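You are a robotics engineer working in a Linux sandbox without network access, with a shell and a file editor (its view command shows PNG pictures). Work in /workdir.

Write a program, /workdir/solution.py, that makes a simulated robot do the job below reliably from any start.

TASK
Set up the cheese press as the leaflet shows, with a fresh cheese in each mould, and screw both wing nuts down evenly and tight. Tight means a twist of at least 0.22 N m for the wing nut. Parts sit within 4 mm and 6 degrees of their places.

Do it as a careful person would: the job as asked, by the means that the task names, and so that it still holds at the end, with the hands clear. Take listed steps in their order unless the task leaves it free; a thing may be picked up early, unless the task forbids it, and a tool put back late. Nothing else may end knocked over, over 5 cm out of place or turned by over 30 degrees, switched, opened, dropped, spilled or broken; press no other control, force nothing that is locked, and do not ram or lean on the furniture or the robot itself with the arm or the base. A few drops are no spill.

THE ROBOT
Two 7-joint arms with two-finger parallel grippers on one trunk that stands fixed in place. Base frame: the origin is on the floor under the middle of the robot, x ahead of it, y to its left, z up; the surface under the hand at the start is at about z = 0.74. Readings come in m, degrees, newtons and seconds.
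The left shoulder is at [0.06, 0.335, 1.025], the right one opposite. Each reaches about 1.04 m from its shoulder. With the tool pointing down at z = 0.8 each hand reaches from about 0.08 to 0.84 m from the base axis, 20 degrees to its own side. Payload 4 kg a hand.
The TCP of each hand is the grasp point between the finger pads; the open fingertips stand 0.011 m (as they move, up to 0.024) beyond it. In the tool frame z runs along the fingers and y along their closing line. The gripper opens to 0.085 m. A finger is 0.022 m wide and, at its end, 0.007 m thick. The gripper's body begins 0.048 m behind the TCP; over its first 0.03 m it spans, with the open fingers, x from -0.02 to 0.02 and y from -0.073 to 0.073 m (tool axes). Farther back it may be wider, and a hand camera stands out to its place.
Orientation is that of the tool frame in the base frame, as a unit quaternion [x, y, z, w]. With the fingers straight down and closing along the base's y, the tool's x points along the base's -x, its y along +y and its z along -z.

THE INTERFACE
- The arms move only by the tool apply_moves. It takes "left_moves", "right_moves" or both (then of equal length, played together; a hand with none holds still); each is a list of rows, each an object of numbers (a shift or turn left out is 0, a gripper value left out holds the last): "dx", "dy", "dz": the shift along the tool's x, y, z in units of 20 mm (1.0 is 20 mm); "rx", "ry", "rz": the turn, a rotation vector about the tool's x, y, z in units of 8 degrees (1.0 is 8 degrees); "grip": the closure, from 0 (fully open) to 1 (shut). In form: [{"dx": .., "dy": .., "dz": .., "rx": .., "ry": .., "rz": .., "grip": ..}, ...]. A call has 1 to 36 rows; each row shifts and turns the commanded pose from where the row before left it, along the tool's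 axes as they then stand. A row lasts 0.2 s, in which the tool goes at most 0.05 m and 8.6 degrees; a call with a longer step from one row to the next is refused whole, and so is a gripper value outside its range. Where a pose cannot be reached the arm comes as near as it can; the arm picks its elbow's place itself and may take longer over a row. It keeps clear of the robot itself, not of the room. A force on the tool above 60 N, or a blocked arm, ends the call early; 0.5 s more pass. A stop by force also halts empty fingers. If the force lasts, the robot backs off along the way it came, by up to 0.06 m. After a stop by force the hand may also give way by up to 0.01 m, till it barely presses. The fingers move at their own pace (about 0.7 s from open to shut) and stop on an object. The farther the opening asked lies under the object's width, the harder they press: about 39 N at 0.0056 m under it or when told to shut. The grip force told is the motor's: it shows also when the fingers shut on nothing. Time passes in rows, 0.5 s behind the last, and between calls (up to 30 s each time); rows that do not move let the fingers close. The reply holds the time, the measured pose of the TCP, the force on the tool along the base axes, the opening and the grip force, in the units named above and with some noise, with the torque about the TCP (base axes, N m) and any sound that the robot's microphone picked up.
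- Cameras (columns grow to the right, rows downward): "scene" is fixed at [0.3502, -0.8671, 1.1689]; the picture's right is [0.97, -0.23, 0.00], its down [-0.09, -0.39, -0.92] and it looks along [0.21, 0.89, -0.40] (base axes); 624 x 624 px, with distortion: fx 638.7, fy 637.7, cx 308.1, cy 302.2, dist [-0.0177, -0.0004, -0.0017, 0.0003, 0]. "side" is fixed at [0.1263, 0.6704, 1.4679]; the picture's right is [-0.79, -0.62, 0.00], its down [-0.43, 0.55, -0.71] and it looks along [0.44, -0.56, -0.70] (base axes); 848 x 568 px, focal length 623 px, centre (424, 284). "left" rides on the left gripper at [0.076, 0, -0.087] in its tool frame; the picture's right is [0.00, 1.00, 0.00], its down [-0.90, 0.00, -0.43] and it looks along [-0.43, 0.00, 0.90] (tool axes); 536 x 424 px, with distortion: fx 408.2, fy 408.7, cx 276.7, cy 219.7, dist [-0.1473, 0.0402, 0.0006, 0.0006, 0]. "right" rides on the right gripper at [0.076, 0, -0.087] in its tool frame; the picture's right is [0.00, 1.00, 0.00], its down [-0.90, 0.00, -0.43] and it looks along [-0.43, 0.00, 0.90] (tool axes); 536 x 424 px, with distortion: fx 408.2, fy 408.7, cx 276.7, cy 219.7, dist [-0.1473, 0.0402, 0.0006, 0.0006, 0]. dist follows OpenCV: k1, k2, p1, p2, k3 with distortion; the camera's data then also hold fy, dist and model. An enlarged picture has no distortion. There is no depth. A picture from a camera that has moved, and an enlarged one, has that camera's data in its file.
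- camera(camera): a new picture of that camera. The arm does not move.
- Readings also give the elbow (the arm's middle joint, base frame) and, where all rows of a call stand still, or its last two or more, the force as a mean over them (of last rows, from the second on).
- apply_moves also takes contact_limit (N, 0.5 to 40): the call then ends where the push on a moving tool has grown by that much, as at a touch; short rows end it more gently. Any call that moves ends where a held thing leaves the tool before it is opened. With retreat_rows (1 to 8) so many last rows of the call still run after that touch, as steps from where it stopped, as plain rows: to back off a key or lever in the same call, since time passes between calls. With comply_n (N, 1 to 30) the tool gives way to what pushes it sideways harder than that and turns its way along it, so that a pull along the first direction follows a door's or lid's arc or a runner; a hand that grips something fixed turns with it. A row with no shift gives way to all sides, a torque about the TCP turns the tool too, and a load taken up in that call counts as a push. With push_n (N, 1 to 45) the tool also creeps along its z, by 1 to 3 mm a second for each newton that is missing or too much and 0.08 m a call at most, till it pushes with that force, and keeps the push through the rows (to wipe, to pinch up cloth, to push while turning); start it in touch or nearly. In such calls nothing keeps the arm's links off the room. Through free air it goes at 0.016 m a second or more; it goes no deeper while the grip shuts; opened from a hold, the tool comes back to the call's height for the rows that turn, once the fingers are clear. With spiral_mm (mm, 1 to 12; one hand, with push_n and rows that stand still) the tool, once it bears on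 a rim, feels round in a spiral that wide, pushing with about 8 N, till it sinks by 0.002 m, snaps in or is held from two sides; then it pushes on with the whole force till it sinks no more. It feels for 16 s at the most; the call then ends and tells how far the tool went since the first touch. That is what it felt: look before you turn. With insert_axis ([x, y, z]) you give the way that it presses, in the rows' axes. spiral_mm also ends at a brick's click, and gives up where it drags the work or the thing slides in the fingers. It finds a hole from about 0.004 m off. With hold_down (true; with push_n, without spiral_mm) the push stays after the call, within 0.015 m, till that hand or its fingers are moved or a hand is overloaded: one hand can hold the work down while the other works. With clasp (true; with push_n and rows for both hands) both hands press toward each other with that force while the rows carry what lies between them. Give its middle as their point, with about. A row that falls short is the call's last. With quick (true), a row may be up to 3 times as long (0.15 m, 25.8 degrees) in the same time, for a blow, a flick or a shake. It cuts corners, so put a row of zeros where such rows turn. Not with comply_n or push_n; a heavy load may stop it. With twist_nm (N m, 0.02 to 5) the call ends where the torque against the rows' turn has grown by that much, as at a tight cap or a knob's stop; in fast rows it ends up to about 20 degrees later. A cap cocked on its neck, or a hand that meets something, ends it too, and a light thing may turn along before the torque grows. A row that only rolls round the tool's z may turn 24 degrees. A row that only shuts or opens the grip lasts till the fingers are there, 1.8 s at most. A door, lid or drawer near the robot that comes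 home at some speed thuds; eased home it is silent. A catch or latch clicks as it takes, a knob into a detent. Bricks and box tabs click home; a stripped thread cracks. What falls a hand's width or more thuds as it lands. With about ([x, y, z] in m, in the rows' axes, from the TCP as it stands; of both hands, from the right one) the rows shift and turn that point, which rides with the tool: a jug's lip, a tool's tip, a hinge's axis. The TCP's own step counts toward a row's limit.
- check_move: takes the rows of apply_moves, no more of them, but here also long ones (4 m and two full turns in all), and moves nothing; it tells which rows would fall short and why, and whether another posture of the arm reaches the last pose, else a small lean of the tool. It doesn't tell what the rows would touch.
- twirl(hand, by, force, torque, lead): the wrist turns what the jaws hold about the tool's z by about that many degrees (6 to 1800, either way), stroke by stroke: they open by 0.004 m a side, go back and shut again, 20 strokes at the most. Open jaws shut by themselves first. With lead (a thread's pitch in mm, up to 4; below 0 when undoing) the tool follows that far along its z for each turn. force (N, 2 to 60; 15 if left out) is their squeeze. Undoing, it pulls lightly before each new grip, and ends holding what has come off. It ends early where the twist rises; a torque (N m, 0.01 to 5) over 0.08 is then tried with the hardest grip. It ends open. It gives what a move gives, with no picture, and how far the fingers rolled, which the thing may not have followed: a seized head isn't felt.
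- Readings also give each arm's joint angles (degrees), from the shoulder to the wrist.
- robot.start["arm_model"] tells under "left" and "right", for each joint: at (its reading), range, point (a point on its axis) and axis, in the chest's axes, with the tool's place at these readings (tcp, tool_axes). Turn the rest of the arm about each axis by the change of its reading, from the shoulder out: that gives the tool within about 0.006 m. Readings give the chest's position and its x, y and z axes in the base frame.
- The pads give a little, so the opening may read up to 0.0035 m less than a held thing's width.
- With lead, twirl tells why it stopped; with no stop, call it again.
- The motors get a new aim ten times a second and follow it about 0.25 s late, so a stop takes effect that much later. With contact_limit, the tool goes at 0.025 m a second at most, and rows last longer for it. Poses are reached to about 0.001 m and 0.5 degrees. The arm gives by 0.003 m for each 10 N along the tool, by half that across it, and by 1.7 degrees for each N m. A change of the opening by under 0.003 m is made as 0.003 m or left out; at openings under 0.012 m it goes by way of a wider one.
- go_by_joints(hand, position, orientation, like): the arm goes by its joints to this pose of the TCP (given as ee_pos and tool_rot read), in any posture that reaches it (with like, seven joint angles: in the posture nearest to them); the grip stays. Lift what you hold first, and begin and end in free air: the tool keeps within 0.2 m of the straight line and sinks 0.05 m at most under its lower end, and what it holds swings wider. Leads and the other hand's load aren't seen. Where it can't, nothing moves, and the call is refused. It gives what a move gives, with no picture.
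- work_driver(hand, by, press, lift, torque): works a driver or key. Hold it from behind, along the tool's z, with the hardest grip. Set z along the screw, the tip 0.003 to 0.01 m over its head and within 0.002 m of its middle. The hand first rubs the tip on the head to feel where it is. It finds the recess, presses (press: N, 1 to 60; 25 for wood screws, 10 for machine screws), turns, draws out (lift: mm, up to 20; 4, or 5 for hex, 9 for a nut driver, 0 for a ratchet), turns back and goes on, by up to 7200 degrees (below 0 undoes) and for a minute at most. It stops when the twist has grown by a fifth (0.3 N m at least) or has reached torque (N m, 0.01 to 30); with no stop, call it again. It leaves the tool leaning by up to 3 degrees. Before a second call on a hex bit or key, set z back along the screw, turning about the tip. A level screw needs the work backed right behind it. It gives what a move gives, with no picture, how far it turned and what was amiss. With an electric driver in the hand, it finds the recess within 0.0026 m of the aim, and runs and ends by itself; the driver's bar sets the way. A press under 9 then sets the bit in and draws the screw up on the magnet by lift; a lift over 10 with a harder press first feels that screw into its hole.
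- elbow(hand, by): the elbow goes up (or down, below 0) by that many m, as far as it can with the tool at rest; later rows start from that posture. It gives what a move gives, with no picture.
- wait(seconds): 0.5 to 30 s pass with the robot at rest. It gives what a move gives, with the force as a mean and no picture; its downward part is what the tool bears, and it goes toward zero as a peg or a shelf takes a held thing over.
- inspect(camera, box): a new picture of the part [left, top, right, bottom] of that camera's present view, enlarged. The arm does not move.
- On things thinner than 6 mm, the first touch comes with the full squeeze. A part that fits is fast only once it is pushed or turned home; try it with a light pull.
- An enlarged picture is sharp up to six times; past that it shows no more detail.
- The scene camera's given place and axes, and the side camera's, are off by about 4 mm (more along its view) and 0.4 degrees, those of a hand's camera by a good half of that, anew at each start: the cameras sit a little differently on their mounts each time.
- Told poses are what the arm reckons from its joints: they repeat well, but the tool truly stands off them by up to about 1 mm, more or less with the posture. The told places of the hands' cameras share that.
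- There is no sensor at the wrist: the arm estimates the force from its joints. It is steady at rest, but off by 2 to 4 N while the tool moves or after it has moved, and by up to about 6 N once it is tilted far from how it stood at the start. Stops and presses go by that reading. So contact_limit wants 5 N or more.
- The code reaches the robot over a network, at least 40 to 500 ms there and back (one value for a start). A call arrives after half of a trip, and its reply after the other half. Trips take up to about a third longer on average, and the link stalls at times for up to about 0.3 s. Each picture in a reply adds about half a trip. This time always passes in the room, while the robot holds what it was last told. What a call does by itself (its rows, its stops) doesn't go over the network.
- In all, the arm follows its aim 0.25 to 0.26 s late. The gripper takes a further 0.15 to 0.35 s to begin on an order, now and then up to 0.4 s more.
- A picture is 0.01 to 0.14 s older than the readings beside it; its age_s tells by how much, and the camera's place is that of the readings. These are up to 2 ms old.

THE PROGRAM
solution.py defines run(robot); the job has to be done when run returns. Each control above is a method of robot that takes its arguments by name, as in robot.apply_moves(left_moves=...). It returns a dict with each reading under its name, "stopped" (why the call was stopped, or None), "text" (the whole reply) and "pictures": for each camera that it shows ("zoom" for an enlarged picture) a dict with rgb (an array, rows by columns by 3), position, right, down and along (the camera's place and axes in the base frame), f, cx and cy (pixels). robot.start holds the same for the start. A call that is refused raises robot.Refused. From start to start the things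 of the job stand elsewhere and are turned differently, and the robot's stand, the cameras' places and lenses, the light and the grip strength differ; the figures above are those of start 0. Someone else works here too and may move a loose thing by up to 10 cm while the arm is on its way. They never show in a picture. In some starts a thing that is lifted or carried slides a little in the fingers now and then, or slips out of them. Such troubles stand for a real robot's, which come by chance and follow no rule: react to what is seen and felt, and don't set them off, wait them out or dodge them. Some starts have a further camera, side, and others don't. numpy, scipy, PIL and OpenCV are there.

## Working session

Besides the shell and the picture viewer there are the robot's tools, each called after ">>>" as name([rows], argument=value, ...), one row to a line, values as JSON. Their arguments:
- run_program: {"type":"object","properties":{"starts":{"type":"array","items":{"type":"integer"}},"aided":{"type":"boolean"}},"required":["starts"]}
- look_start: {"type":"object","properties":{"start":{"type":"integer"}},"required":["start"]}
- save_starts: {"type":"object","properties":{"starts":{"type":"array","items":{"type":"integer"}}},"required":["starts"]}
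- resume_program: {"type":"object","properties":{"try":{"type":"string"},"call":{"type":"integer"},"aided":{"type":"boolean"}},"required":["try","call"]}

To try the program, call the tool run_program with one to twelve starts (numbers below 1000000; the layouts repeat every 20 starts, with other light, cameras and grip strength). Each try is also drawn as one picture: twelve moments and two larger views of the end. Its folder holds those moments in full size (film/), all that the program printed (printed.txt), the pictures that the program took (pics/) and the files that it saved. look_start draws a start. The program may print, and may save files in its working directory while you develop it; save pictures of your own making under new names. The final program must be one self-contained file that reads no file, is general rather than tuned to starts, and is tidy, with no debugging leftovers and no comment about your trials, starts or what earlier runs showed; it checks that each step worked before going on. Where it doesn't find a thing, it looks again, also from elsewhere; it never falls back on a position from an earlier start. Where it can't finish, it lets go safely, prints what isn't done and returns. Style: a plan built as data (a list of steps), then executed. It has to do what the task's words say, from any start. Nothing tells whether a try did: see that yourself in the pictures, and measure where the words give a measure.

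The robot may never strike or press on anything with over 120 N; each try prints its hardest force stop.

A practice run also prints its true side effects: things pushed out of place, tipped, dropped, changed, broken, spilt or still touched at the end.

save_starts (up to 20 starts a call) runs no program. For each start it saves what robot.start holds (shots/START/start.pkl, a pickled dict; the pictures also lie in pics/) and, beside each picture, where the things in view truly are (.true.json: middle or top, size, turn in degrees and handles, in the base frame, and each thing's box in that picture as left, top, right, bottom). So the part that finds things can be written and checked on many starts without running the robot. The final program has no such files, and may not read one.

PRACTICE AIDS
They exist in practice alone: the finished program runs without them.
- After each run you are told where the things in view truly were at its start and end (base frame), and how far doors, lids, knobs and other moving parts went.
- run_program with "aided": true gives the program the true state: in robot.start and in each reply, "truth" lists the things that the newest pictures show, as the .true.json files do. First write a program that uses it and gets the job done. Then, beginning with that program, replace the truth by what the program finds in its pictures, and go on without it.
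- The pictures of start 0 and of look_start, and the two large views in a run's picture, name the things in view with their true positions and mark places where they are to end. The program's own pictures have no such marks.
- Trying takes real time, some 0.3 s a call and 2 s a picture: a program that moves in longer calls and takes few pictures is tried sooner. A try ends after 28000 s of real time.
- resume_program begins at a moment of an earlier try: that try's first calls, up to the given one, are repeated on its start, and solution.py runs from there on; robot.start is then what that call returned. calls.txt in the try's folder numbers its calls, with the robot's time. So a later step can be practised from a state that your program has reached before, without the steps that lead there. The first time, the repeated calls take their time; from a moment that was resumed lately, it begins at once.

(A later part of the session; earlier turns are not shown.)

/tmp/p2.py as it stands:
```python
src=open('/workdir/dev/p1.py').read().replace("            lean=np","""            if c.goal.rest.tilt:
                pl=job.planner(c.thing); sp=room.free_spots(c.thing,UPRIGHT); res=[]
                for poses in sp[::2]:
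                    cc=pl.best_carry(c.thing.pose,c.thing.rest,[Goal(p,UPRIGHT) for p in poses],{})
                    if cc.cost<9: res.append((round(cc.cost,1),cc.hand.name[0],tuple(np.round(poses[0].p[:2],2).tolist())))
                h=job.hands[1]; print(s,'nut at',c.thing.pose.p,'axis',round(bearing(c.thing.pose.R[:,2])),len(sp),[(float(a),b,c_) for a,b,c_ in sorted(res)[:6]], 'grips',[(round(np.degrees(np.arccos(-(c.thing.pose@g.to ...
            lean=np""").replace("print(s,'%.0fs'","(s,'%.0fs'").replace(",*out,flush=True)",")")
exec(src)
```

>>> run_program(starts=[45,49,60,62,63,64,66,67,72,73,75,77], aided=true)

```text
start 45: the program ran to its end; ended at 904 s after 346 calls; force stops 0; side effects: none; picture: runs/038_start45/film.png
truly, at the start (base frame, m): cheese press base middle [0.558, -0.028, 0.819], turned -92.0 degrees; whey pan middle [0.388, 0.141, 0.75], turned -89.0 degrees; draining board middle [0.383, -0.116, 0.758], turned -75.0 degrees; cheese mould middle [0.548, 0.17, 0.765], turned 96.0 degrees; fresh cheese middle [0.64, 0.201, 0.762], turned 85.0 degrees; follower middle [0.433, 0.382, 0.755], turned -46.0 degrees; pusher block middle [0.398, -0.398, 0.755], turned -44.0 degrees; washer middle [0.409, -0.257, 0.759], turned -105.0 degrees; cheese mould middle [0.347, 0.289, 0.765], turned -84.0 degrees; fresh cheese middle [0.506, 0.279, 0.762], turned 66.0 degrees; follower middle [0.594, 0.352, 0.755], turned 125.0 degrees; pusher block middle [0.513, -0.327, 0.755], turned 165.0 degrees; washer middle [0.396, -0.305, 0.759], turned -105.0 degrees; crossbar middle [0.653, -0.361, 0.75], turned 56.0 degrees; wing nut middle [0.316, -0.292, 0.749], turned -77.0 degrees; wing nut middle [0.359, -0.489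, 0.749], turned 80.0 degrees
truly, at the end (base frame, m): cheese press base middle [0.558, -0.028, 0.819], turned -92.0 degrees; whey pan middle [0.558, -0.03, 0.776], turned -92.0 degrees; draining board middle [0.557, -0.029, 0.788], turned -92.0 degrees; cheese mould middle [0.556, -0.075, 0.803], turned -12.0 degrees; fresh cheese middle [0.555, -0.075, 0.8], turned 54.0 degrees; follower middle [0.559, 0.017, 0.837], turned -19.0 degrees; pusher block middle [0.559, 0.017, 0.849], turned -2.0 degrees; washer middle [0.553, -0.143, 0.886], turned -107.0 degrees; cheese mould middle [0.558, 0.016, 0.803], turned -131.0 degrees; fresh cheese middle [0.558, 0.015, 0.8], turned 34.0 degrees; follower middle [0.556, -0.076, 0.837], turned 78.0 degrees; pusher block middle [0.556, -0.075, 0.849], turned -152.0 degrees; washer middle [0.562, 0.087, 0.886], turned -69.0 degrees; crossbar middle [0.558, -0.028, 0.874], turned 88.0 degrees; wing nut middle [0.553, -0.143, 0.906], turned -121.0 degrees; wing nut middle [0.31, -0.407, 0.749], turned 79.0 degrees
fit the draining board: the draining board stays 6.7 mm above its place
fit the right wing nut: the wing nut slipped out of the fingers
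fit the right wing nut: the wing nut slipped out of the fingers
Giving up: no hand can get at the wing nut. Not done: fit the left wing nut; run the right wing nut down; run the left wing nut down; draw both nuts snug; tighten both nuts; take the hands away

start 49: the program ran to its end; ended at 802 s after 362 calls; force stops 0; side effects: none; picture: runs/038_start49/film.png
truly, at the start (base frame, m): cheese press base middle [0.514, -0.035, 0.819], turned 97.0 degrees; whey pan middle [0.354, 0.06, 0.75], turned -95.0 degrees; draining board middle [0.32, -0.14, 0.758], turned -90.0 degrees; cheese mould middle [0.331, 0.201, 0.765], turned -91.0 degrees; fresh cheese middle [0.289, 0.327, 0.762], turned -38.0 degrees; follower middle [0.53, 0.202, 0.755], turned 145.0 degrees; pusher block middle [0.327, -0.277, 0.755], turned 177.0 degrees; washer middle [0.448, -0.242, 0.759], turned -78.0 degrees; cheese mould middle [0.415, 0.393, 0.765], turned -136.0 degrees; fresh cheese middle [0.422, 0.26, 0.762], turned 16.0 degrees; follower middle [0.509, 0.312, 0.755], turned 104.0 degrees; pusher block middle [0.528, -0.375, 0.755], turned -124.0 degrees; washer middle [0.459, -0.29, 0.759], turned -78.0 degrees; crossbar middle [0.649, -0.404, 0.75], turned 92.0 degrees; wing nut middle [0.269, -0.352, 0.749], turned 173.0 degrees; wing nut middle [0.36, -0.492, 0.749], turned 147.0 degrees
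truly, at the end (base frame, m): cheese press base middle [0.513, -0.035, 0.819], turned 97.0 degrees; whey pan middle [0.512, -0.036, 0.776], turned -83.0 degrees; draining board middle [0.512, -0.036, 0.788], turned -82.0 degrees; cheese mould middle [0.517, -0.08, 0.803], turned -83.0 degrees; fresh cheese middle [0.507, 0.011, 0.8], turned -118.0 degrees; follower middle [0.518, -0.08, 0.837], turned 124.0 degrees; pusher block middle [0.506, 0.011, 0.849], turned 171.0 degrees; washer middle [0.498, 0.08, 0.886], turned -12.0 degrees; cheese mould middle [0.506, 0.01, 0.803], turned -97.0 degrees; fresh cheese middle [0.517, -0.081, 0.8], turned -3.0 degrees; follower middle [0.506, 0.011, 0.837], turned 66.0 degrees; pusher block middle [0.518, -0.079, 0.849], turned -66.0 degrees; washer middle [0.527, -0.149, 0.886], turned -44.0 degrees; crossbar middle [0.512, -0.034, 0.874], turned -83.0 degrees; wing nut middle [0.499, 0.079, 0.906], turned 7.0 degrees; wing nut middle [0.527, -0.149, 0.906], turned 52.0 degrees
fit the left follower: the follower slipped out of the fingers
fit the right pusher block: the pusher block slipped out of the fingers

start 60: the program ran to its end; ended at 857 s after 383 calls; force stops 0; side effects: none; picture: runs/038_start60/film.png
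truly, at the start (base frame, m): cheese press base middle [0.609, 0.029, 0.819], turned -89.0 degrees; whey pan middle [0.471, 0.118, 0.75], turned -93.0 degrees; draining board middle [0.448, -0.094, 0.758], turned -96.0 degrees; cheese mould middle [0.457, 0.278, 0.765], turned -74.0 degrees; fresh cheese middle [0.504, 0.411, 0.762], turned -9.0 degrees; follower middle [0.749, 0.202, 0.755], turned -89.0 degrees; pusher block middle [0.7, -0.249, 0.755], turned 70.0 degrees; washer middle [0.609, -0.221, 0.759], turned -87.0 degrees; cheese mould middle [0.598, 0.394, 0.765], turned -21.0 degrees; fresh cheese middle [0.583, 0.232, 0.762], turned -120.0 degrees; follower middle [0.429, 0.428, 0.755], turned 78.0 degrees; pusher block middle [0.534, -0.27, 0.755], turned -80.0 degrees; washer middle [0.611, -0.271, 0.759], turned -87.0 degrees; crossbar middle [0.751, -0.016, 0.75], turned 90.0 degrees; wing nut middle [0.715, -0.353, 0.749], turned 65.0 degrees; wing nut middle [0.536, -0.405, 0.749], turned 165.0 degrees
truly, at the end (base frame, m): cheese press base middle [0.609, 0.029, 0.819], turned -89.0 degrees; whey pan middle [0.608, 0.028, 0.776], turned -89.0 degrees; draining board middle [0.607, 0.028, 0.788], turned -89.0 degrees; cheese mould middle [0.607, 0.075, 0.803], turned -115.0 degrees; fresh cheese middle [0.607, 0.075, 0.8], turned 7.0 degrees; follower middle [0.609, -0.017, 0.837], turned -147.0 degrees; pusher block middle [0.606, 0.075, 0.849], turned 87.0 degrees; washer middle [0.606, 0.144, 0.886], turned 4.0 degrees; cheese mould middle [0.609, -0.017, 0.803], turned -78.0 degrees; fresh cheese middle [0.608, -0.018, 0.8], turned -121.0 degrees; follower middle [0.606, 0.075, 0.837], turned 110.0 degrees; pusher block middle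 [0.608, -0.017, 0.849], turned -50.0 degrees; washer middle [0.61, -0.086, 0.886], turned -83.0 degrees; crossbar middle [0.608, 0.029, 0.874], turned 91.0 degrees; wing nut middle [0.611, -0.086, 0.906], turned -119.0 degrees; wing nut middle [0.607, 0.144, 0.906], turned 16.0 degrees
fit the draining board: the draining board slipped out of the fingers
fit the right wing nut: the wing nut is not where it was
fit the right wing nut: the wing nut is not where it was

start 62: the program ran to its end; ended at 624 s after 307 calls; force stops 0; side effects: none; picture: runs/038_start62/film.png
truly, at the start (base frame, m): cheese press base middle [0.474, -0.035, 0.819], turned -96.0 degrees; whey pan middle [0.299, 0.045, 0.75], turned -90.0 degrees; draining board middle [0.307, -0.165, 0.758], turned 90.0 degrees; cheese mould middle [0.311, 0.257, 0.765], turned -106.0 degrees; fresh cheese middle [0.393, 0.357, 0.762], turned 109.0 degrees; follower middle [0.489, 0.19, 0.755], turned 48.0 degrees; pusher block middle [0.474, -0.408, 0.755], turned -87.0 degrees; washer middle [0.527, -0.241, 0.759], turned -113.0 degrees; cheese mould middle [0.276, 0.362, 0.765], turned 90.0 degrees; fresh cheese middle [0.407, 0.279, 0.762], turned 85.0 degrees; follower middle [0.552, 0.284, 0.755], turned 106.0 degrees; pusher block middle [0.36, -0.302, 0.755], turned -19.0 degrees; washer middle [0.507, -0.287, 0.759], turned -113.0 degrees; crossbar middle [0.613, -0.092, 0.75], turned -95.0 degrees; wing nut middle [0.283, -0.335, 0.749], turned 80.0 degrees; wing nut middle [0.397, -0.414, 0.749], turned 42.0 degrees
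truly, at the end (base frame, m): cheese press base middle [0.474, -0.035, 0.819], turned -96.0 degrees; whey pan middle [0.473, -0.035, 0.776], turned -96.0 degrees; draining board middle [0.473, -0.035, 0.788], turned 84.0 degrees; cheese mould middle [0.47, -0.081, 0.803], turned -67.0 degrees; fresh cheese middle [0.479, 0.012, 0.8], turned 103.0 degrees; follower middle [0.469, -0.081, 0.837], turned 12.0 degrees; pusher block middle [0.47, -0.081, 0.849], turned -33.0 degrees; washer middle [0.485, 0.079, 0.886], turned -86.0 degrees; cheese mould middle [0.478, 0.011, 0.803], turned 84.0 degrees; fresh cheese middle [0.471, -0.081, 0.8], turned 50.0 degrees; follower middle [0.478, 0.011, 0.837], turned 70.0 degrees; pusher block middle [0.478, 0.011, 0.849], turned 20.0 degrees; washer middle [0.462, -0.149, 0.886], turned -88.0 degrees; crossbar middle [0.474, -0.035, 0.874], turned -96.0 degrees; wing nut middle [0.462, -0.15, 0.906], turned 54.0 degrees; wing nut middle [0.485, 0.079, 0.906], turned 174.0 degrees

start 63: the program ran to its end; ended at 586 s after 300 calls; force stops 0; side effects: none; picture: runs/038_start63/film.png
truly, at the start (base frame, m): cheese press base middle [0.645, 0.058, 0.819], turned -104.0 degrees; whey pan middle [0.466, 0.171, 0.75], turned -89.0 degrees; draining board middle [0.478, -0.038, 0.758], turned -92.0 degrees; cheese mould middle [0.473, 0.335, 0.765], turned 106.0 degrees; fresh cheese middle [0.566, 0.324, 0.762], turned 105.0 degrees; follower middle [0.707, 0.281, 0.755], turned 134.0 degrees; pusher block middle [0.498, -0.275, 0.755], turned 63.0 degrees; washer middle [0.58, -0.184, 0.759], turned -104.0 degrees; cheese mould middle [0.411, 0.478, 0.765], turned -75.0 degrees; fresh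 cheese middle [0.552, 0.467, 0.762], turned -109.0 degrees; follower middle [0.718, 0.431, 0.755], turned -52.0 degrees; pusher block middle [0.484, -0.176, 0.755], turned -62.0 degrees; washer middle [0.568, -0.233, 0.759], turned -104.0 degrees; crossbar middle [0.528, -0.377, 0.75], turned -9.0 degrees; wing nut middle [0.816, -0.134, 0.749], turned -77.0 degrees; wing nut middle [0.751, -0.188, 0.749], turned -75.0 degrees
truly, at the end (base frame, m): cheese press base middle [0.645, 0.058, 0.819], turned -104.0 degrees; whey pan middle [0.647, 0.058, 0.776], turned -104.0 degrees; draining board middle [0.646, 0.059, 0.788], turned -105.0 degrees; cheese mould middle [0.635, 0.014, 0.803], turned 151.0 degrees; fresh cheese middle [0.635, 0.015, 0.8], turned 43.0 degrees; follower middle [0.636, 0.014, 0.837], turned 75.0 degrees; pusher block middle [0.659, 0.102, 0.849], turned 46.0 degrees; washer middle [0.674, 0.169, 0.886], turned -118.0 degrees; cheese mould middle [0.659, 0.103, 0.803], turned -59.0 degrees; fresh cheese middle [0.66, 0.104, 0.8], turned -122.0 degrees; follower middle [0.659, 0.102, 0.837], turned -67.0 degrees; pusher block middle [0.637, 0.013, 0.849], turned -46.0 degrees; washer middle [0.618, -0.054, 0.886], turned -83.0 degrees; crossbar middle [0.646, 0.057, 0.874], turned -104.0 degrees; wing nut middle [0.618, -0.054, 0.906], turned -119.0 degrees; wing nut middle [0.673, 0.169, 0.906], turned 16.0 degrees

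start 64: the program ran to its end; ended at 781 s after 303 calls; force stops 0; side effects: none; picture: runs/038_start64/film.png
truly, at the start (base frame, m): cheese press base middle [0.554, 0.148, 0.819], turned -91.0 degrees; whey pan middle [0.368, 0.219, 0.75], turned -94.0 degrees; draining board middle [0.353, 0.02, 0.758], turned -92.0 degrees; cheese mould middle [0.339, 0.42, 0.765], turned 32.0 degrees; fresh cheese middle [0.646, 0.488, 0.762], turned 122.0 degrees; follower middle [0.648, 0.384, 0.755], turned 67.0 degrees; pusher block middle [0.344, -0.165, 0.755], turned -163.0 degrees; washer middle [0.505, -0.076, 0.759], turned -75.0 degrees; cheese mould middle [0.47, 0.488, 0.765], turned 74.0 degrees; fresh cheese middle [0.557, 0.524, 0.762], turned 154.0 degrees; follower middle [0.456, 0.376, 0.755], turned -20.0 degrees; pusher block middle [0.509, -0.233, 0.755], turned -22.0 degrees; washer middle [0.518, -0.125, 0.759], turned -75.0 degrees; crossbar middle [0.625, -0.226, 0.75], turned -104.0 degrees; wing nut middle [0.42, -0.13, 0.749], turned -26.0 degrees; wing nut middle [0.364, -0.288, 0.749], turned -90.0 degrees
truly, at the end (base frame, m): cheese press base middle [0.554, 0.148, 0.819], turned -91.0 degrees; whey pan middle [0.554, 0.147, 0.776], turned -91.0 degrees; draining board middle [0.554, 0.147, 0.788], turned -92.0 degrees; cheese mould middle [0.555, 0.193, 0.803], turned -44.0 degrees; fresh cheese middle [0.552, 0.101, 0.8], turned 77.0 degrees; follower middle [0.556, 0.193, 0.837], turned 81.0 degrees; pusher block middle [0.556, 0.193, 0.849], turned -120.0 degrees; washer middle [0.505, -0.076, 0.759], turned -75.0 degrees; cheese mould middle [0.553, 0.101, 0.803], turned 133.0 degrees; fresh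 cheese middle [0.555, 0.193, 0.8], turned 109.0 degrees; follower middle [0.553, 0.102, 0.837], turned -66.0 degrees; pusher block middle [0.553, 0.103, 0.849], turned 6.0 degrees; washer middle [0.518, -0.125, 0.759], turned -75.0 degrees; crossbar middle [0.554, 0.148, 0.874], turned 89.0 degrees; wing nut middle [0.42, -0.13, 0.749], turned -26.0 degrees; wing nut middle [0.364, -0.288, 0.749], turned -90.0 degrees
fit the whey pan: the whey pan stays 3.5 mm above its place
fit the left cheese: the cheese is not where it was
fit the crossbar: the crossbar is not where it was
Giving up: a crossbar is nowhere to be seen. Not done: fit the crossbar; fit the right washer; fit the left washer; fit the right wing nut; fit the left wing nut; run the right wing nut down; run the left wing nut down; draw both nuts snug; tighten both nuts; take the hands away

start 66: the program ran to its end; ended at 744 s after 323 calls; force stops 0; side effects: none; picture: runs/038_start66/film.png
truly, at the start (base frame, m): cheese press base middle [0.549, 0.104, 0.819], turned -81.0 degrees; whey pan middle [0.354, 0.25, 0.75], turned 94.0 degrees; draining board middle [0.349, 0.012, 0.758], turned 91.0 degrees; cheese mould middle [0.443, 0.431, 0.765], turned 3.0 degrees; fresh cheese middle [0.498, 0.315, 0.762], turned -146.0 degrees; follower middle [0.614, 0.414, 0.755], turned -77.0 degrees; pusher block middle [0.318, -0.143, 0.755], turned 92.0 degrees; washer middle [0.508, -0.136, 0.759], turned -87.0 degrees; cheese mould middle [0.339, 0.499, 0.765], turned -50.0 degrees; fresh cheese middle [0.435, 0.529, 0.762], turned 45.0 degrees; follower middle [0.535, 0.442, 0.755], turned -106.0 degrees; pusher block middle [0.328, -0.307, 0.755], turned -36.0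 degrees; washer middle [0.511, -0.186, 0.759], turned -87.0 degrees; crossbar middle [0.607, -0.223, 0.75], turned 91.0 degrees; wing nut middle [0.389, -0.202, 0.749], turned 33.0 degrees; wing nut middle [0.464, -0.267, 0.749], turned 152.0 degrees
truly, at the end (base frame, m): cheese press base middle [0.548, 0.104, 0.819], turned -80.0 degrees; whey pan middle [0.548, 0.105, 0.776], turned 100.0 degrees; draining board middle [0.547, 0.105, 0.788], turned 100.0 degrees; cheese mould middle [0.554, 0.06, 0.803], turned -63.0 degrees; fresh cheese middle [0.554, 0.061, 0.8], turned 180.0 degrees; follower middle [0.539, 0.15, 0.837], turned -112.0 degrees; pusher block middle [0.555, 0.061, 0.849], turned 128.0 degrees; washer middle [0.529, 0.218, 0.886], turned -59.0 degrees; cheese mould middle [0.539, 0.151, 0.803], turned -69.0 degrees; fresh cheese middle [0.539, 0.152, 0.8], turned 70.0 degrees; follower middle [0.555, 0.061, 0.837], turned -157.0 degrees; pusher block middle [0.539, 0.15, 0.849], turned 48.0 degrees; washer middle [0.568, -0.009, 0.886], turned -74.0 degrees; crossbar middle [0.548, 0.103, 0.874], turned -80.0 degrees; wing nut middle [0.529, 0.218, 0.906], turned -171.0 degrees; wing nut middle [0.568, -0.009, 0.906], turned 69.0 degrees
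fit the left pusher block: the pusher block slipped out of the fingers

start 67: the program ran to its end; ended at 1273 s after 446 calls; force stops 0; side effects: none; picture: runs/038_start67/film.png
truly, at the start (base frame, m): cheese press base middle [0.694, 0.082, 0.819], turned -86.0 degrees; whey pan middle [0.512, 0.159, 0.75], turned -98.0 degrees; draining board middle [0.499, -0.069, 0.758], turned -80.0 degrees; cheese mould middle [0.439, 0.324, 0.765], turned -93.0 degrees; fresh cheese middle [0.596, 0.322, 0.762], turned -123.0 degrees; follower middle [0.469, 0.421, 0.755], turned 160.0 degrees; pusher block middle [0.493, -0.244, 0.755], turned 177.0 degrees; washer middle [0.595, -0.14, 0.759], turned -90.0 degrees; cheese mould middle [0.475, 0.517, 0.765], turned -149.0 degrees; fresh cheese middle [0.69, 0.312, 0.762], turned -113.0 degrees; follower middle [0.583, 0.429, 0.755], turned 128.0 degrees; pusher block middle [0.66, -0.121, 0.755], turned 10.0 degrees; washer middle [0.595, -0.19, 0.759], turned -90.0 degrees; crossbar middle [0.8, -0.246, 0.75], turned -69.0 degrees; wing nut middle [0.629, -0.341, 0.749], turned -37.0 degrees; wing nut middle [0.603, -0.266, 0.749], turned -164.0 degrees
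truly, at the end (base frame, m): cheese press base middle [0.694, 0.082, 0.819], turned -86.0 degrees; whey pan middle [0.695, 0.082, 0.776], turned -87.0 degrees; draining board middle [0.694, 0.082, 0.788], turned -87.0 degrees; cheese mould middle [0.696, 0.036, 0.803], turned -75.0 degrees; fresh cheese middle [0.697, 0.036, 0.8], turned 163.0 degrees; follower middle [0.696, 0.035, 0.837], turned 88.0 degrees; pusher block middle [0.696, 0.035, 0.849], turned -147.0 degrees; washer middle [0.687, 0.197, 0.886], turned -66.0 degrees; cheese mould middle [0.691, 0.128, 0.803], turned -160.0 degrees; fresh cheese middle [0.691, 0.129, 0.8], turned -142.0 degrees; follower middle [0.691, 0.128, 0.837], turned 100.0 degrees; pusher block middle [0.691, 0.128, 0.849], turned 44.0 degrees; washer middle [0.702, -0.033, 0.886], turned -116.0 degrees; crossbar middle [0.694, 0.081, 0.874], turned 93.0 degrees; wing nut middle [0.629, -0.341, 0.749], turned -37.0 degrees; wing nut middle [0.603, -0.266, 0.749], turned -164.0 degrees
fit the right pusher block: the pusher block slipped out of the fingers
fit the right wing nut: the wing nut gets no nearer to its place
fit the right wing nut: the wing nut gets no nearer to its place
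fit the right wing nut: the wing nut gets no nearer to its place
fit the right wing nut: the wing nut gets no nearer to its place
fit the right wing nut: the wing nut gets no nearer to its place
fit the right wing nut: the wing nut gets no nearer to its place
fit the right wing nut: the wing nut gets no nearer to its place
fit the right wing nut: the wing nut gets no nearer to its place
GUARD

start 72: the program ran to its end; ended at 684 s after 346 calls; force stops 0; side effects: none; picture: runs/038_start72/film.png
truly, at the start (base frame, m): cheese press base middle [0.62, -0.03, 0.819], turned -90.0 degrees; whey pan middle [0.464, 0.071, 0.75], turned -85.0 degrees; draining board middle [0.454, -0.137, 0.758], turned -80.0 degrees; cheese mould middle [0.465, 0.233, 0.765], turned -165.0 degrees; fresh cheese middle [0.644, 0.266, 0.762], turned 10.0 degrees; follower middle [0.587, 0.188, 0.755], turned -14.0 degrees; pusher block middle [0.587, -0.416, 0.755], turned -102.0 degrees; washer middle [0.598, -0.277, 0.759], turned -110.0 degrees; cheese mould middle [0.452, 0.349, 0.765], turned -102.0 degrees; fresh cheese middle [0.764, 0.363, 0.762], turned 33.0 degrees; follower middle [0.759, -0.063, 0.755], turned -136.0 degrees; pusher block middle [0.42, -0.343, 0.755], turned 115.0 degrees; washer middle [0.581, -0.324, 0.759], turned -110.0 degrees; crossbar middle [0.858, -0.287, 0.75], turned 178.0 degrees; wing nut middle [0.625, -0.475, 0.749], turned -169.0 degrees; wing nut middle [0.511, -0.323, 0.749], turned -80.0 degrees
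truly, at the end (base frame, m): cheese press base middle [0.62, -0.03, 0.819], turned -90.0 degrees; whey pan middle [0.621, -0.031, 0.776], turned -90.0 degrees; draining board middle [0.62, -0.03, 0.788], turned -90.0 degrees; cheese mould middle [0.62, -0.077, 0.803], turned 165.0 degrees; fresh cheese middle [0.62, -0.077, 0.8], turned -64.0 degrees; follower middle [0.62, -0.076, 0.837], turned -29.0 degrees; pusher block middle [0.619, 0.017, 0.849], turned -56.0 degrees; washer middle [0.621, 0.085, 0.886], turned -101.0 degrees; cheese mould middle [0.62, 0.016, 0.803], turned -116.0 degrees; fresh cheese middle [0.622, 0.015, 0.8], turned 20.0 degrees; follower middle [0.62, 0.016, 0.837], turned -89.0 degrees; pusher block middle [0.62, -0.075, 0.849], turned 160.0 degrees; washer middle [0.62, -0.144, 0.886], turned -101.0 degrees; crossbar middle [0.621, -0.029, 0.874], turned 90.0 degrees; wing nut middle [0.62, -0.145, 0.906], turned -135.0 degrees; wing nut middle [0.62, 0.085, 0.906], turned 1.0 degrees
fit the draining board: the draining board slipped out of the fingers
fit the right follower: the follower stays 5.2 mm above its place

start 73: the program ran to its end; ended at 717 s after 342 calls; force stops 0; side effects: none; picture: runs/038_start73/film.png
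truly, at the start (base frame, m): cheese press base middle [0.615, 0.049, 0.819], turned -90.0 degrees; whey pan middle [0.447, 0.128, 0.75], turned -88.0 degrees; draining board middle [0.447, -0.106, 0.758], turned -96.0 degrees; cheese mould middle [0.736, 0.399, 0.765], turned -167.0 degrees; fresh cheese middle [0.544, 0.279, 0.762], turned 57.0 degrees; follower middle [0.655, 0.289, 0.755], turned 101.0 degrees; pusher block middle [0.452, -0.409, 0.755], turned 58.0 degrees; washer middle [0.57, -0.188, 0.759], turned -75.0 degrees; cheese mould middle [0.465, 0.371, 0.765], turned 175.0 degrees; fresh cheese middle [0.761, 0.192, 0.762], turned -80.0 degrees; follower middle [0.571, 0.425, 0.755], turned 126.0 degrees; pusher block middle [0.671, -0.139, 0.755], turned 56.0 degrees; washer middle [0.583, -0.236, 0.759], turned -75.0 degrees; crossbar middle [0.753, -0.042, 0.75], turned -91.0 degrees; wing nut middle [0.493, -0.314, 0.749], turned -98.0 degrees; wing nut middle [0.7, -0.261, 0.749], turned -33.0 degrees
truly, at the end (base frame, m): cheese press base middle [0.615, 0.048, 0.819], turned -90.0 degrees; whey pan middle [0.616, 0.05, 0.776], turned -90.0 degrees; draining board middle [0.615, 0.049, 0.788], turned -90.0 degrees; cheese mould middle [0.615, 0.095, 0.803], turned -137.0 degrees; fresh cheese middle [0.613, 0.004, 0.8], turned 10.0 degrees; follower middle [0.615, 0.005, 0.837], turned 56.0 degrees; pusher block middle [0.616, 0.095, 0.849], turned 149.0 degrees; washer middle [0.615, 0.163, 0.886], turned -68.0 degrees; cheese mould middle [0.614, 0.004, 0.803], turned 116.0 degrees; fresh cheese middle [0.614, 0.094, 0.8], turned -125.0 degrees; follower middle [0.615, 0.095, 0.837], turned 173.0 degrees; pusher block middle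 [0.615, 0.006, 0.849], turned 87.0 degrees; washer middle [0.614, -0.067, 0.886], turned -37.0 degrees; crossbar middle [0.614, 0.049, 0.874], turned -90.0 degrees; wing nut middle [0.615, 0.163, 0.906], turned 14.0 degrees; wing nut middle [0.614, -0.067, 0.906], turned -121.0 degrees
fit the right wing nut: the wing nut is not where it was
fit the right wing nut: the wing nut met something on its way down to the table

start 75: the program ran to its end; ended at 584 s after 304 calls; force stops 0; side effects: none; picture: runs/038_start75/film.png
truly, at the start (base frame, m): cheese press base middle [0.57, 0.02, 0.819], turned -90.0 degrees; whey pan middle [0.41, 0.103, 0.75], turned -92.0 degrees; draining board middle [0.395, -0.222, 0.758], turned -111.0 degrees; cheese mould middle [0.408, 0.313, 0.765], turned 173.0 degrees; fresh cheese middle [0.626, 0.261, 0.762], turned -139.0 degrees; follower middle [0.711, 0.155, 0.755], turned 102.0 degrees; pusher block middle [0.53, -0.268, 0.755], turned -81.0 degrees; washer middle [0.614, -0.234, 0.759], turned -80.0 degrees; cheese mould middle [0.507, 0.399, 0.765], turned -109.0 degrees; fresh cheese middle [0.367, 0.404, 0.762], turned -151.0 degrees; follower middle [0.688, 0.397, 0.755], turned 49.0 degrees; pusher block middle [0.487, -0.367, 0.755], turned -69.0 degrees; washer middle [0.623, -0.283, 0.759], turned -80.0 degrees; crossbar middle [0.752, -0.312, 0.75], turned -91.0 degrees; wing nut middle [0.706, -0.125, 0.749], turned -3.0 degrees; wing nut middle [0.432, -0.453, 0.749], turned 103.0 degrees
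truly, at the end (base frame, m): cheese press base middle [0.57, 0.02, 0.819], turned -90.0 degrees; whey pan middle [0.571, 0.02, 0.776], turned -90.0 degrees; draining board middle [0.571, 0.021, 0.788], turned -90.0 degrees; cheese mould middle [0.572, -0.025, 0.803], turned 114.0 degrees; fresh cheese middle [0.57, -0.025, 0.8], turned 177.0 degrees; follower middle [0.572, -0.024, 0.837], turned 102.0 degrees; pusher block middle [0.572, 0.066, 0.849], turned -64.0 degrees; washer middle [0.57, 0.136, 0.886], turned 8.0 degrees; cheese mould middle [0.572, 0.067, 0.803], turned -77.0 degrees; fresh cheese middle [0.572, 0.067, 0.8], turned -117.0 degrees; follower middle [0.572, 0.066, 0.837], turned 66.0 degrees; pusher block middle [0.572, -0.024, 0.849], turned -23.0 degrees; washer middle [0.57, -0.095, 0.886], turned -38.0 degrees; crossbar middle [0.571, 0.021, 0.874], turned 90.0 degrees; wing nut middle [0.57, -0.095, 0.906], turned -121.0 degrees; wing nut middle [0.571, 0.135, 0.906], turned 15.0 degrees

start 77: the program ran to its end; ended at 602 s after 302 calls; force stops 0; side effects: none; picture: runs/038_start77/film.png
truly, at the start (base frame, m): cheese press base middle [0.469, -0.013, 0.819], turned -91.0 degrees; whey pan middle [0.312, 0.056, 0.75], turned -85.0 degrees; draining board middle [0.298, -0.161, 0.758], turned -97.0 degrees; cheese mould middle [0.48, 0.307, 0.765], turned 82.0 degrees; fresh cheese middle [0.343, 0.256, 0.762], turned -57.0 degrees; follower middle [0.431, 0.396, 0.755], turned -1.0 degrees; pusher block middle [0.402, -0.389, 0.755], turned 97.0 degrees; washer middle [0.425, -0.209, 0.759], turned -82.0 degrees; cheese mould middle [0.356, 0.391, 0.765], turned 94.0 degrees; fresh cheese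 middle [0.562, 0.206, 0.762], turned -130.0 degrees; follower middle [0.241, 0.313, 0.755], turned -129.0 degrees; pusher block middle [0.279, -0.463, 0.755], turned 36.0 degrees; washer middle [0.432, -0.259, 0.759], turned -82.0 degrees; crossbar middle [0.583, -0.347, 0.75], turned -77.0 degrees; wing nut middle [0.323, -0.355, 0.749], turned 78.0 degrees; wing nut middle [0.494, -0.387, 0.749], turned 139.0 degrees
truly, at the end (base frame, m): cheese press base middle [0.469, -0.013, 0.819], turned -90.0 degrees; whey pan middle [0.468, -0.014, 0.776], turned -91.0 degrees; draining board middle [0.469, -0.014, 0.788], turned -91.0 degrees; cheese mould middle [0.469, -0.06, 0.803], turned 22.0 degrees; fresh cheese middle [0.469, 0.032, 0.8], turned -73.0 degrees; follower middle [0.469, -0.059, 0.837], turned 30.0 degrees; pusher block middle [0.47, -0.059, 0.849], turned 155.0 degrees; washer middle [0.47, 0.101, 0.886], turned 22.0 degrees; cheese mould middle [0.47, 0.031, 0.803], turned 93.0 degrees; fresh cheese middle [0.467, -0.059, 0.8], turned -161.0 degrees; follower middle [0.471, 0.031, 0.837], turned 171.0 degrees; pusher block middle [0.471, 0.03, 0.849], turned 95.0 degrees; washer middle [0.468, -0.129, 0.886], turned -85.0 degrees; crossbar middle [0.47, -0.014, 0.874], turned 90.0 degrees; wing nut middle [0.47, 0.102, 0.906], turned -180.0 degrees; wing nut middle [0.468, -0.128, 0.906], turned 60.0 degrees
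```

```bash
cd /workdir; rm -rf src_038; cp -r src src_038; sed -n '/DONE 10/,$p' runs/038_start64/log.txt | cut -c1-210 | head -50
```

```text
218 509s DONE 10 fit the left pusher block cpu 86
218 509s  pick crossbar right cost 1.5 (638 -176 765) yaw -104 lean 0 -> (555 100 889) yaw 90 lean 0 fine
221 518s    #67 locate crossbar q 0.82 seen 0.47 doubt 0.28 dist 213 moved (-1.0 -0.0 0.0) (0.0 0.0 0.1) err(-0.0 1.2 0.0) dyaw -0.1 tilt 0.0/0
222 523s    feel off (0.8 0.5 0.0) rot (-0.2 -0.1 -0.1) F [ 0.9 -0.2  0.9]
225 528s    held 0.034 23.5
227 536s    #68 check_hold crossbar q 0.75 seen 0.27 doubt 1.11 dist 171 moved (-0.0 1.1 -0.3) (0.5 -0.0 -0.1) err(-0.2 0.9 0.1) dyaw -0.3 tilt 0.4/0
227 536s    #68 check_hold crossbar q 0.81 seen 0.27 doubt 1.41 dist 171 moved (-0.2 0.9 -2.2) (-0.4 0.0 0.0) err(-0.3 0.8 -1.9) dyaw -0.2 tilt 0.5/0
227 536s    #68 check_hold crossbar q 0.81 seen 0.28 doubt 1.29 dist 172 moved (-0.2 1.7 0.3) (-0.6 0.0 0.0) err(-0.3 0.8 -2.2) dyaw -0.3 tilt 0.6/0
227 536s    #68 locate base q 0.61 seen 0.26 doubt 0.23 dist 308 moved (-1.6 -1.5 0.0) (0.0 0.0 -0.1) err(-0.4 0.9 0.5) dyaw 0.4 tilt 0.0/0
227 536s    #68 locate rod q 0.72 seen 2.02 doubt 0.21 dist 125 moved (0.1 -0.0 0.0) (0.0 0.0 0.0) err(0.5 0.9 -0.0)
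229 542s    feel off (0.2 0.1 -0.3) rot (-0.1 0.0 -0.1) F [-0.5 -0.5 -1. ]
230 542s    #69 check_hold crossbar q 0.79 seen 0.29 doubt 1.00 dist 173 moved (0.2 0.1 0.2) (0.2 -0.0 -0.1) err(-0.5 1.5 -2.5) dyaw 0.4 tilt 0.2/1
230 542s    #69 check_hold crossbar q 0.80 seen 0.29 doubt 1.29 dist 173 moved (0.2 0.2 0.4) (0.3 -0.0 -0.1) err(-0.5 1.5 -2.3) dyaw 0.3 tilt 0.3/1
230 542s    #69 check_hold crossbar q 0.80 seen 0.28 doubt 1.30 dist 172 moved (0.1 1.8 0.6) (-0.3 0.0 -0.1) err(-0.5 1.5 -2.4) dyaw 0.3 tilt 0.2/1
230 542s    #69 off_the_rods base q 0.46 seen 0.23 doubt 0.42 dist 295 moved (-0.2 -0.9 0.0) (0.0 0.0 0.1) err(-0.6 -0.0 0.5) dyaw 0.5 tilt 0.0/0
231 546s    feel off (-0.4 0.4 -0.8) rot (-0.1 0.0 -0.1) F [-1.9  0.  -0.6]
232 546s    #70 check_hold crossbar q 0.72 seen 0.26 doubt 1.07 dist 173 moved (0.0 0.3 0.2) (0.0 -0.0 -0.0) err(-0.3 0.9 -1.7) dyaw 0.3 tilt 0.1/1
232 546s    #70 check_hold crossbar q 0.72 seen 0.26 doubt 1.46 dist 173 moved (0.1 0.5 1.3) (0.6 -0.0 -0.1) err(-0.2 1.1 -0.6) dyaw 0.3 tilt 0.7/1
232 546s    #70 check_hold crossbar q 0.71 seen 0.25 doubt 1.47 dist 172 moved (0.2 2.3 1.7) (0.1 0.0 -0.1) err(-0.2 1.1 -0.8) dyaw 0.3 tilt 0.6/1
232 546s    #70 off_the_rods base q 0.42 seen 0.26 doubt 0.31 dist 270 moved (-0.1 -0.4 0.0) (0.0 0.0 0.1) err(-0.5 0.4 0.5) dyaw 0.5 tilt 0.0/0
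236 551s    #71 examine crossbar q 0.69 seen 0.38 doubt 1.94 dist 193 moved (-0.7 0.3 -2.6) (-0.2 2.5 0.1) err(-0.7 2.0 -2.6) dyaw 0.4 tilt 2.5/0
236 551s    #71 examine crossbar q 0.53 seen 0.38 doubt 0.29 dist 193 moved (0.2 0.3 0.0) (0.0 0.0 0.1) err(-0.3 1.9 0.0) dyaw 0.4 tilt 0.0/0
236 551s    #71 examine crossbar q 0.70 seen 0.41 doubt 1.78 dist 196 moved (-0.4 -0.2 -0.1) (-0.1 1.2 -0.0) err(-0.9 1.9 -2.7) dyaw 0.4 tilt 3.8/0
239 561s    #72 examine crossbar q 0.71 seen 0.83 doubt 0.46 dist 193 moved (0.0 0.8 -3.0) (0.6 0.7 0.2) err(-0.3 2.4 -3.0) dyaw 0.4 tilt 0.9/0
239 561s    #72 examine crossbar q 0.44 seen 0.85 doubt 0.17 dist 193 moved (0.7 0.2 0.0) (0.0 0.0 -0.1) err(0.2 1.8 0.0) dyaw 0.1 tilt 0.0/0
239 561s    #72 examine crossbar q 0.71 seen 0.84 doubt 0.45 dist 196 moved (-0.2 -0.2 -0.2) (-0.1 0.3 0.1) err(-0.5 2.2 -3.2) dyaw 0.5 tilt 1.2/0
239 561s TROUBLE Missing the crossbar is not where it was
245 571s  stray 3 crossbar truly (554 148 874) tilt 0 | 0.49 e49 t96a cpu 35
249 611s  stray 2 crossbar truly (554 148 874) tilt 0 | 0.33 e56 t94a | 0.30 e84 t93a cpu 11
266 655s  stock
266 655s  stray 8 crossbar truly (554 148 874) tilt 0 cpu 17
284 709s  stock
284 709s  stray 8 crossbar truly (554 148 874) tilt 0 cpu 13
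302 759s  stock
302 759s  stray 8 crossbar truly (554 148 874) tilt 0 cpu 18
```

```bash
cd /workdir; sed -n '/DONE 13/,$p' runs/038_start67/log.txt | cut -c1-210 | head -24; echo; sed -n '/DONE 13/,$p' runs/038_start45/log.txt | grep -v "#" | cut -c1-210 | head -50
```

```text
276 582s DONE 13 fit the left washer cpu 93
276 582s  pick wing nut right cost 11.2 (598 -255 762) yaw 106 lean 50 -> (468 -50 764) yaw 180 lean 40 table
279 592s    #79 locate wing nut q 0.62 seen 0.66 doubt 0.65 dist 187 moved (-0.4 1.1 0.0) (-1.8 6.0 -1.1) err(-1.5 0.6 -0.0) dyaw -0.9 tilt 90.1/90
279 592s    #79 locate wing nut q 0.58 seen 0.56 doubt 0.20 dist 183 moved (-0.1 0.9 0.0) (-0.0 -0.0 -0.0) err(-1.4 0.2 -1.7) dyaw 0.2 tilt 119.5/90
279 592s    replan 0.0636 0.0
279 592s  pick wing nut right cost 12.0 (600 -260 762) yaw -75 lean 0 -> (480 -3 766) yaw -90 lean 62 table
281 600s    #80 locate wing nut q 0.63 seen 0.70 doubt 0.51 dist 179 moved (2.2 0.4 0.0) (0.2 -0.6 1.3) err(0.5 0.9 -0.0) dyaw 0.5 tilt 90.0/90
281 600s    #80 locate wing nut q 0.57 seen 0.50 doubt 0.23 dist 175 moved (2.5 -1.2 0.0) (0.0 -0.0 1.0) err(0.9 -0.8 -1.7) dyaw 0.2 tilt 119.5/90
281 600s    replan 0.0636 0.1
281 600s  pick wing nut right cost 11.2 (600 -253 762) yaw 106 lean 50 -> (468 -50 764) yaw 180 lean 40 table
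283 608s    #81 locate wing nut q 0.64 seen 0.66 doubt 0.54 dist 188 moved (-2.2 -0.5 0.0) (2.2 -7.4 0.7) err(-1.8 0.4 -0.0) dyaw 1.2 tilt 90.0/90
283 608s    #81 locate wing nut q 0.59 seen 0.56 doubt 0.20 dist 184 moved (-2.0 -0.8 0.0) (0.0 0.0 -0.3) err(-1.5 0.1 -1.7) dyaw 0.2 tilt 119.5/90
283 608s    replan 0.0636 0.0
283 608s  pick wing nut right cost 12.0 (600 -260 762) yaw -73 lean 0 -> (480 -3 766) yaw -90 lean 62 table
285 617s    #82 locate wing nut q 0.62 seen 0.70 doubt 0.50 dist 179 moved (2.1 0.7 0.0) (0.3 -0.9 -0.8) err(0.5 1.1 -0.0) dyaw 0.4 tilt 90.0/90
285 617s    #82 locate wing nut q 0.55 seen 0.50 doubt 0.24 dist 175 moved (2.2 -1.2 0.0) (-0.0 -0.0 -2.2) err(0.9 -0.8 -1.7) dyaw -1.0 tilt 119.5/90
285 617s    replan 0.0636 0.0
285 617s  pick wing nut right cost 11.2 (600 -253 762) yaw 106 lean 50 -> (468 -50 764) yaw 180 lean 40 table
287 625s    #83 locate wing nut q 0.65 seen 0.66 doubt 0.56 dist 188 moved (-2.4 -1.0 0.0) (-2.0 6.9 -1.2) err(-1.7 0.2 -0.0) dyaw -0.8 tilt 90.1/90
287 625s    #83 locate wing nut q 0.58 seen 0.56 doubt 0.21 dist 184 moved (-2.2 -1.2 0.0) (-0.0 0.0 -0.1) err(-1.6 -0.2 -1.7) dyaw 0.3 tilt 119.5/90
287 625s    replan 0.0636 0.0
287 625s  pick wing nut right cost 12.0 (600 -260 762) yaw -75 lean 0 -> (480 -3 766) yaw -90 lean 62 table
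289 633s    #84 locate wing nut q 0.64 seen 0.69 doubt 0.51 dist 180 moved (2.3 0.9 0.0) (0.2 -0.7 1.3) err(0.4 1.1 -0.0) dyaw 0.4 tilt 90.0/90
289 633s    #84 locate wing nut q 0.56 seen 0.50 doubt 0.23 dist 176 moved (2.7 -0.7 0.0) (-0.0 0.0 1.0) err(0.9 -0.6 -1.7) dyaw 0.2 tilt 119.5/90

256 548s DONE 13 fit the left washer cpu 68
256 548s  pick wing nut right cost 11.9 (361 -492 764) yaw 169 lean 30 -> (380 -6 766) yaw -90 lean 32 table
260 562s    feel off (0.1 0.0 0.8) rot (-0.0 0.0 -0.2) F [ 0.4  0.  -0.2]
263 567s    held 0.0481 26.4
264 570s    stop stopped in row 8 (right hand): the held thing left the tool F [-0.3, -1.2, -1.1] Tz 0.02
264 570s TROUBLE Slipped the wing nut slipped out of the fingers
272 583s  stray 3 wing nut truly (310 -407 749) tilt 90 | 0.55 e5 t95a | 0.45 e4 t119 | 0.26 e299 t81a cpu 14
276 609s  stray 2 wing nut truly (310 -407 749) tilt 90 | 0.48 e1 t90a | 0.36 e2 t119 | 0.23 e17 t0 cpu 5
276 609s  pick wing nut right cost 21.4 (312 -295 764) yaw -165 lean 20 -> (354 -2 764) yaw -120 lean 20 table
279 642s    feel off (0.5 -0.2 0.0) rot (0.0 0.2 -0.1) F [ 0.2 -1.3 -0.1]
282 647s    held 0.0481 27.1
285 655s    feel off (1.1 -0.2 0.5) rot (0.1 0.1 -0.1) F [-0.2 -1.6 -0.5]
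287 658s  pick wing nut left cost 11.9 (353 -5 762) yaw 60 lean 0 -> (405 3 766) yaw 90 lean 62 table
291 690s    feel off (-0.0 0.1 -1.3) rot (0.2 0.1 0.1) F [-0.8  0.9  0.1]
294 695s    stop stopped in row 4 (left hand): the held thing left the tool F [-0.7, 0.3, -0.8] Tz -0.05
294 695s TROUBLE Slipped the wing nut slipped out of the fingers
302 710s  stray 3 wing nut truly (347 -8 749) tilt 90 | 0.63 e3 t93a | 0.55 e3 t119 | 0.33 e167 t88a cpu 13
306 735s  stray 2 wing nut truly (347 -8 749) tilt 90 | 0.57 e1 t89a | 0.35 e2 t119 | 0.26 e17 t0 cpu 4
306 735s  pick wing nut left cost 22.5 (347 -4 766) yaw 165 lean 6 -> (384 51 767) yaw 150 lean 10 table
309 768s    feel off (0.1 -0.3 -0.5) rot (-0.1 0.2 0.3) F [-0.2  0.9  0.6]
312 773s    held 0.016 26.9
315 780s    feel off (0.5 0.2 -0.1) rot (-0.0 0.1 0.1) F [-0.2  1.7  0.5]
317 784s  pick wing nut left cost 11.9 (377 45 762) yaw 60 lean 0 -> (405 3 766) yaw 90 lean 62 table
320 811s    feel off (0.2 -0.3 -0.9) rot (0.0 -0.3 0.1) F [0.3 1.9 0.5]
323 816s    held 0.0468 26.0
326 826s    feel off (0.1 -0.5 -0.1) rot (0.0 0.3 -0.2) F [-0.7  1.6  2.9]
328 829s  pick wing nut right cost 0.1 (405 -0 766) yaw -90 lean 0 -> (555 -142 921) yaw -92 lean 0 fine
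332 859s    feel off (1.6 0.2 1.4) rot (0.2 -0.2 0.0) F [ 0.8 -1.6  0.2]
335 864s    held 0.0481 26.6
339 873s    feel off (0.5 0.1 1.3) rot (0.3 0.1 0.1) F [-0.7 -0.8  2.3]
345 884s DONE 14 fit the right wing nut cpu 200
```

```bash
cd /workdir; ls runs/038_start45/*.pkl | tr '\n' ' '; tail -5 runs/038_start45/log.txt | cut -c1-200; cat dev/p2.py | head -30; cat dev/pick.py; sed -n '/^256/,/^276/p' runs/038_start45/log.txt | grep '#' | cut -c1-200
```

```text
runs/038_start45/choose_276.pkl runs/038_start45/choose_287.pkl runs/038_start45/choose_306.pkl runs/038_start45/choose_317.pkl runs/038_start45/choose_328.pkl runs/038_start45/choose_345.pkl runs/038_start45/fits.pkl runs/038_start45/state_104.pkl runs/038_start45/state_126.pkl runs/038_start45/state_142.pkl runs/038_start45/state_156.pkl runs/038_start45/state_170.pkl runs/038_start45/state_190.pkl runs/038_start45/state_209.pkl runs/038_start45/state_226.pkl runs/038_start45/state_241.pkl runs/038_start45/state_256.pkl runs/038_start45/state_28.pkl runs/038_start45/state_345.pkl runs/038_start45/state_46.pkl runs/038_start45/state_72.pkl runs/038_start45/state_90.pkl runs/038_start45/stray_272.pkl runs/038_start45/stray_276.pkl runs/038_start45/stray_302.pkl runs/038_start45/stray_306.pkl 339 873s    feel off (0.5 0.1 1.3) rot (0.3 0.1 0.1) F [-0.7 -0.8  2.3]
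340 873s    #93 check_hold wing nut q 0.66 seen 0.62 doubt 0.52 dist 136 moved (-0.1 -0.9 -0.3) (-2.5 0.4 0.0) err(-0.4 -0.4 -0.2) dyaw 0.3 tilt 2.5/3
340 873s    #93 check_hold wing nut q 0.71 seen 0.62 doubt 0.63 dist 136 moved (-0.1 -1.3 -0.3) (-4.1 0.3 0.0) err(-0.4 -0.4 -0.2) dyaw 0.3 tilt 4.0/3
340 873s    #93 check_hold wing nut q 0.71 seen 0.65 doubt 0.59 dist 136 moved (-0.2 -1.7 0.6) (-5.0 0.5 0.4) err(-0.4 -0.5 -0.2) dyaw 0.4 tilt 4.0/3
345 884s DONE 14 fit the right wing nut cpu 200
exec(open('/workdir/dev/fits.py').read())
_,job=_loads(open('/workdir/runs/033_start16/state_56.pkl','rb').read(),globals())
room=job.room; nut=room.loose(NUT)[0]
pl=job.planner(nut); seat=job.goal_of(PLAN[-6].details[0]); t=time.time(); c=pl.next_carry(seat); print(c and (c.cost,c.goal.pose.p,c.goal.pose.tilt),time.time()-t)
import pickle as _pk, io as _io
def _dumps(obj, G, extra={}):
    ids={id(v):('g',k) for k,v in G.items() if not k.startswith('_') and (isinstance(v,type) or type(v).__name__ in('Kind','Pose')) and (k.isupper() or isinstance(v,type))}
    ids.update({id(v.shape):('s',k) for k,v in G.items() if type(v).__name__=='Kind' and k.isupper()}); ids.update({id(v):('x',k) for k,v in extra.items()})
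    class P(_pk.Pickler):
        def persistent_id(s,o): return ids.get(id(o))
    f=_io.BytesIO(); P(f).dump(obj); return f.getvalue()
def _loads(data, G, extra={}):
    class U(_pk.Unpickler):
        def persistent_load(s,p): return G[p[1]] if p[0]=='g' else G[p[1]].shape if p[0]=='s' else extra.get(p[1])
    return U(_io.BytesIO(data)).load()
256 548s    #72 examine washer q 0.70 seen 0.36 doubt 3.43 dist 158 moved (-0.4 -0.3 1.6) (-2.7 2.7 0.0) err(-0.4 0.1 1.6) tilt 3.8/0
256 548s    #72 examine washer q 0.72 seen 0.76 doubt 0.16 dist 158 moved (-0.5 -0.4 0.0) (0.0 0.0 0.0) err(-0.5 -0.1 -0.0) tilt 0.0/0
256 548s    #72 locate washer q 0.72 seen 0.76 doubt 0.16 dist 158 moved (-0.5 -0.4 0.0) (0.0 0.0 0.0) err(-0.5 -0.1 -0.0) tilt 0.0/0
258 556s    #73 locate wing nut q 0.75 seen 0.64 doubt 0.33 dist 147 moved (2.2 1.9 0.0) (-1.9 0.4 2.1) err(0.4 0.1 -0.0) dyaw 0.7 tilt 90.0/90
258 556s    #73 locate wing nut q 0.38 seen 0.66 doubt 0.19 dist 143 moved (-1.2 1.5 0.0) (-0.0 0.0 4.1) err(-3.1 0.1 -1.7) dyaw 2.7 tilt 119.5/90
```

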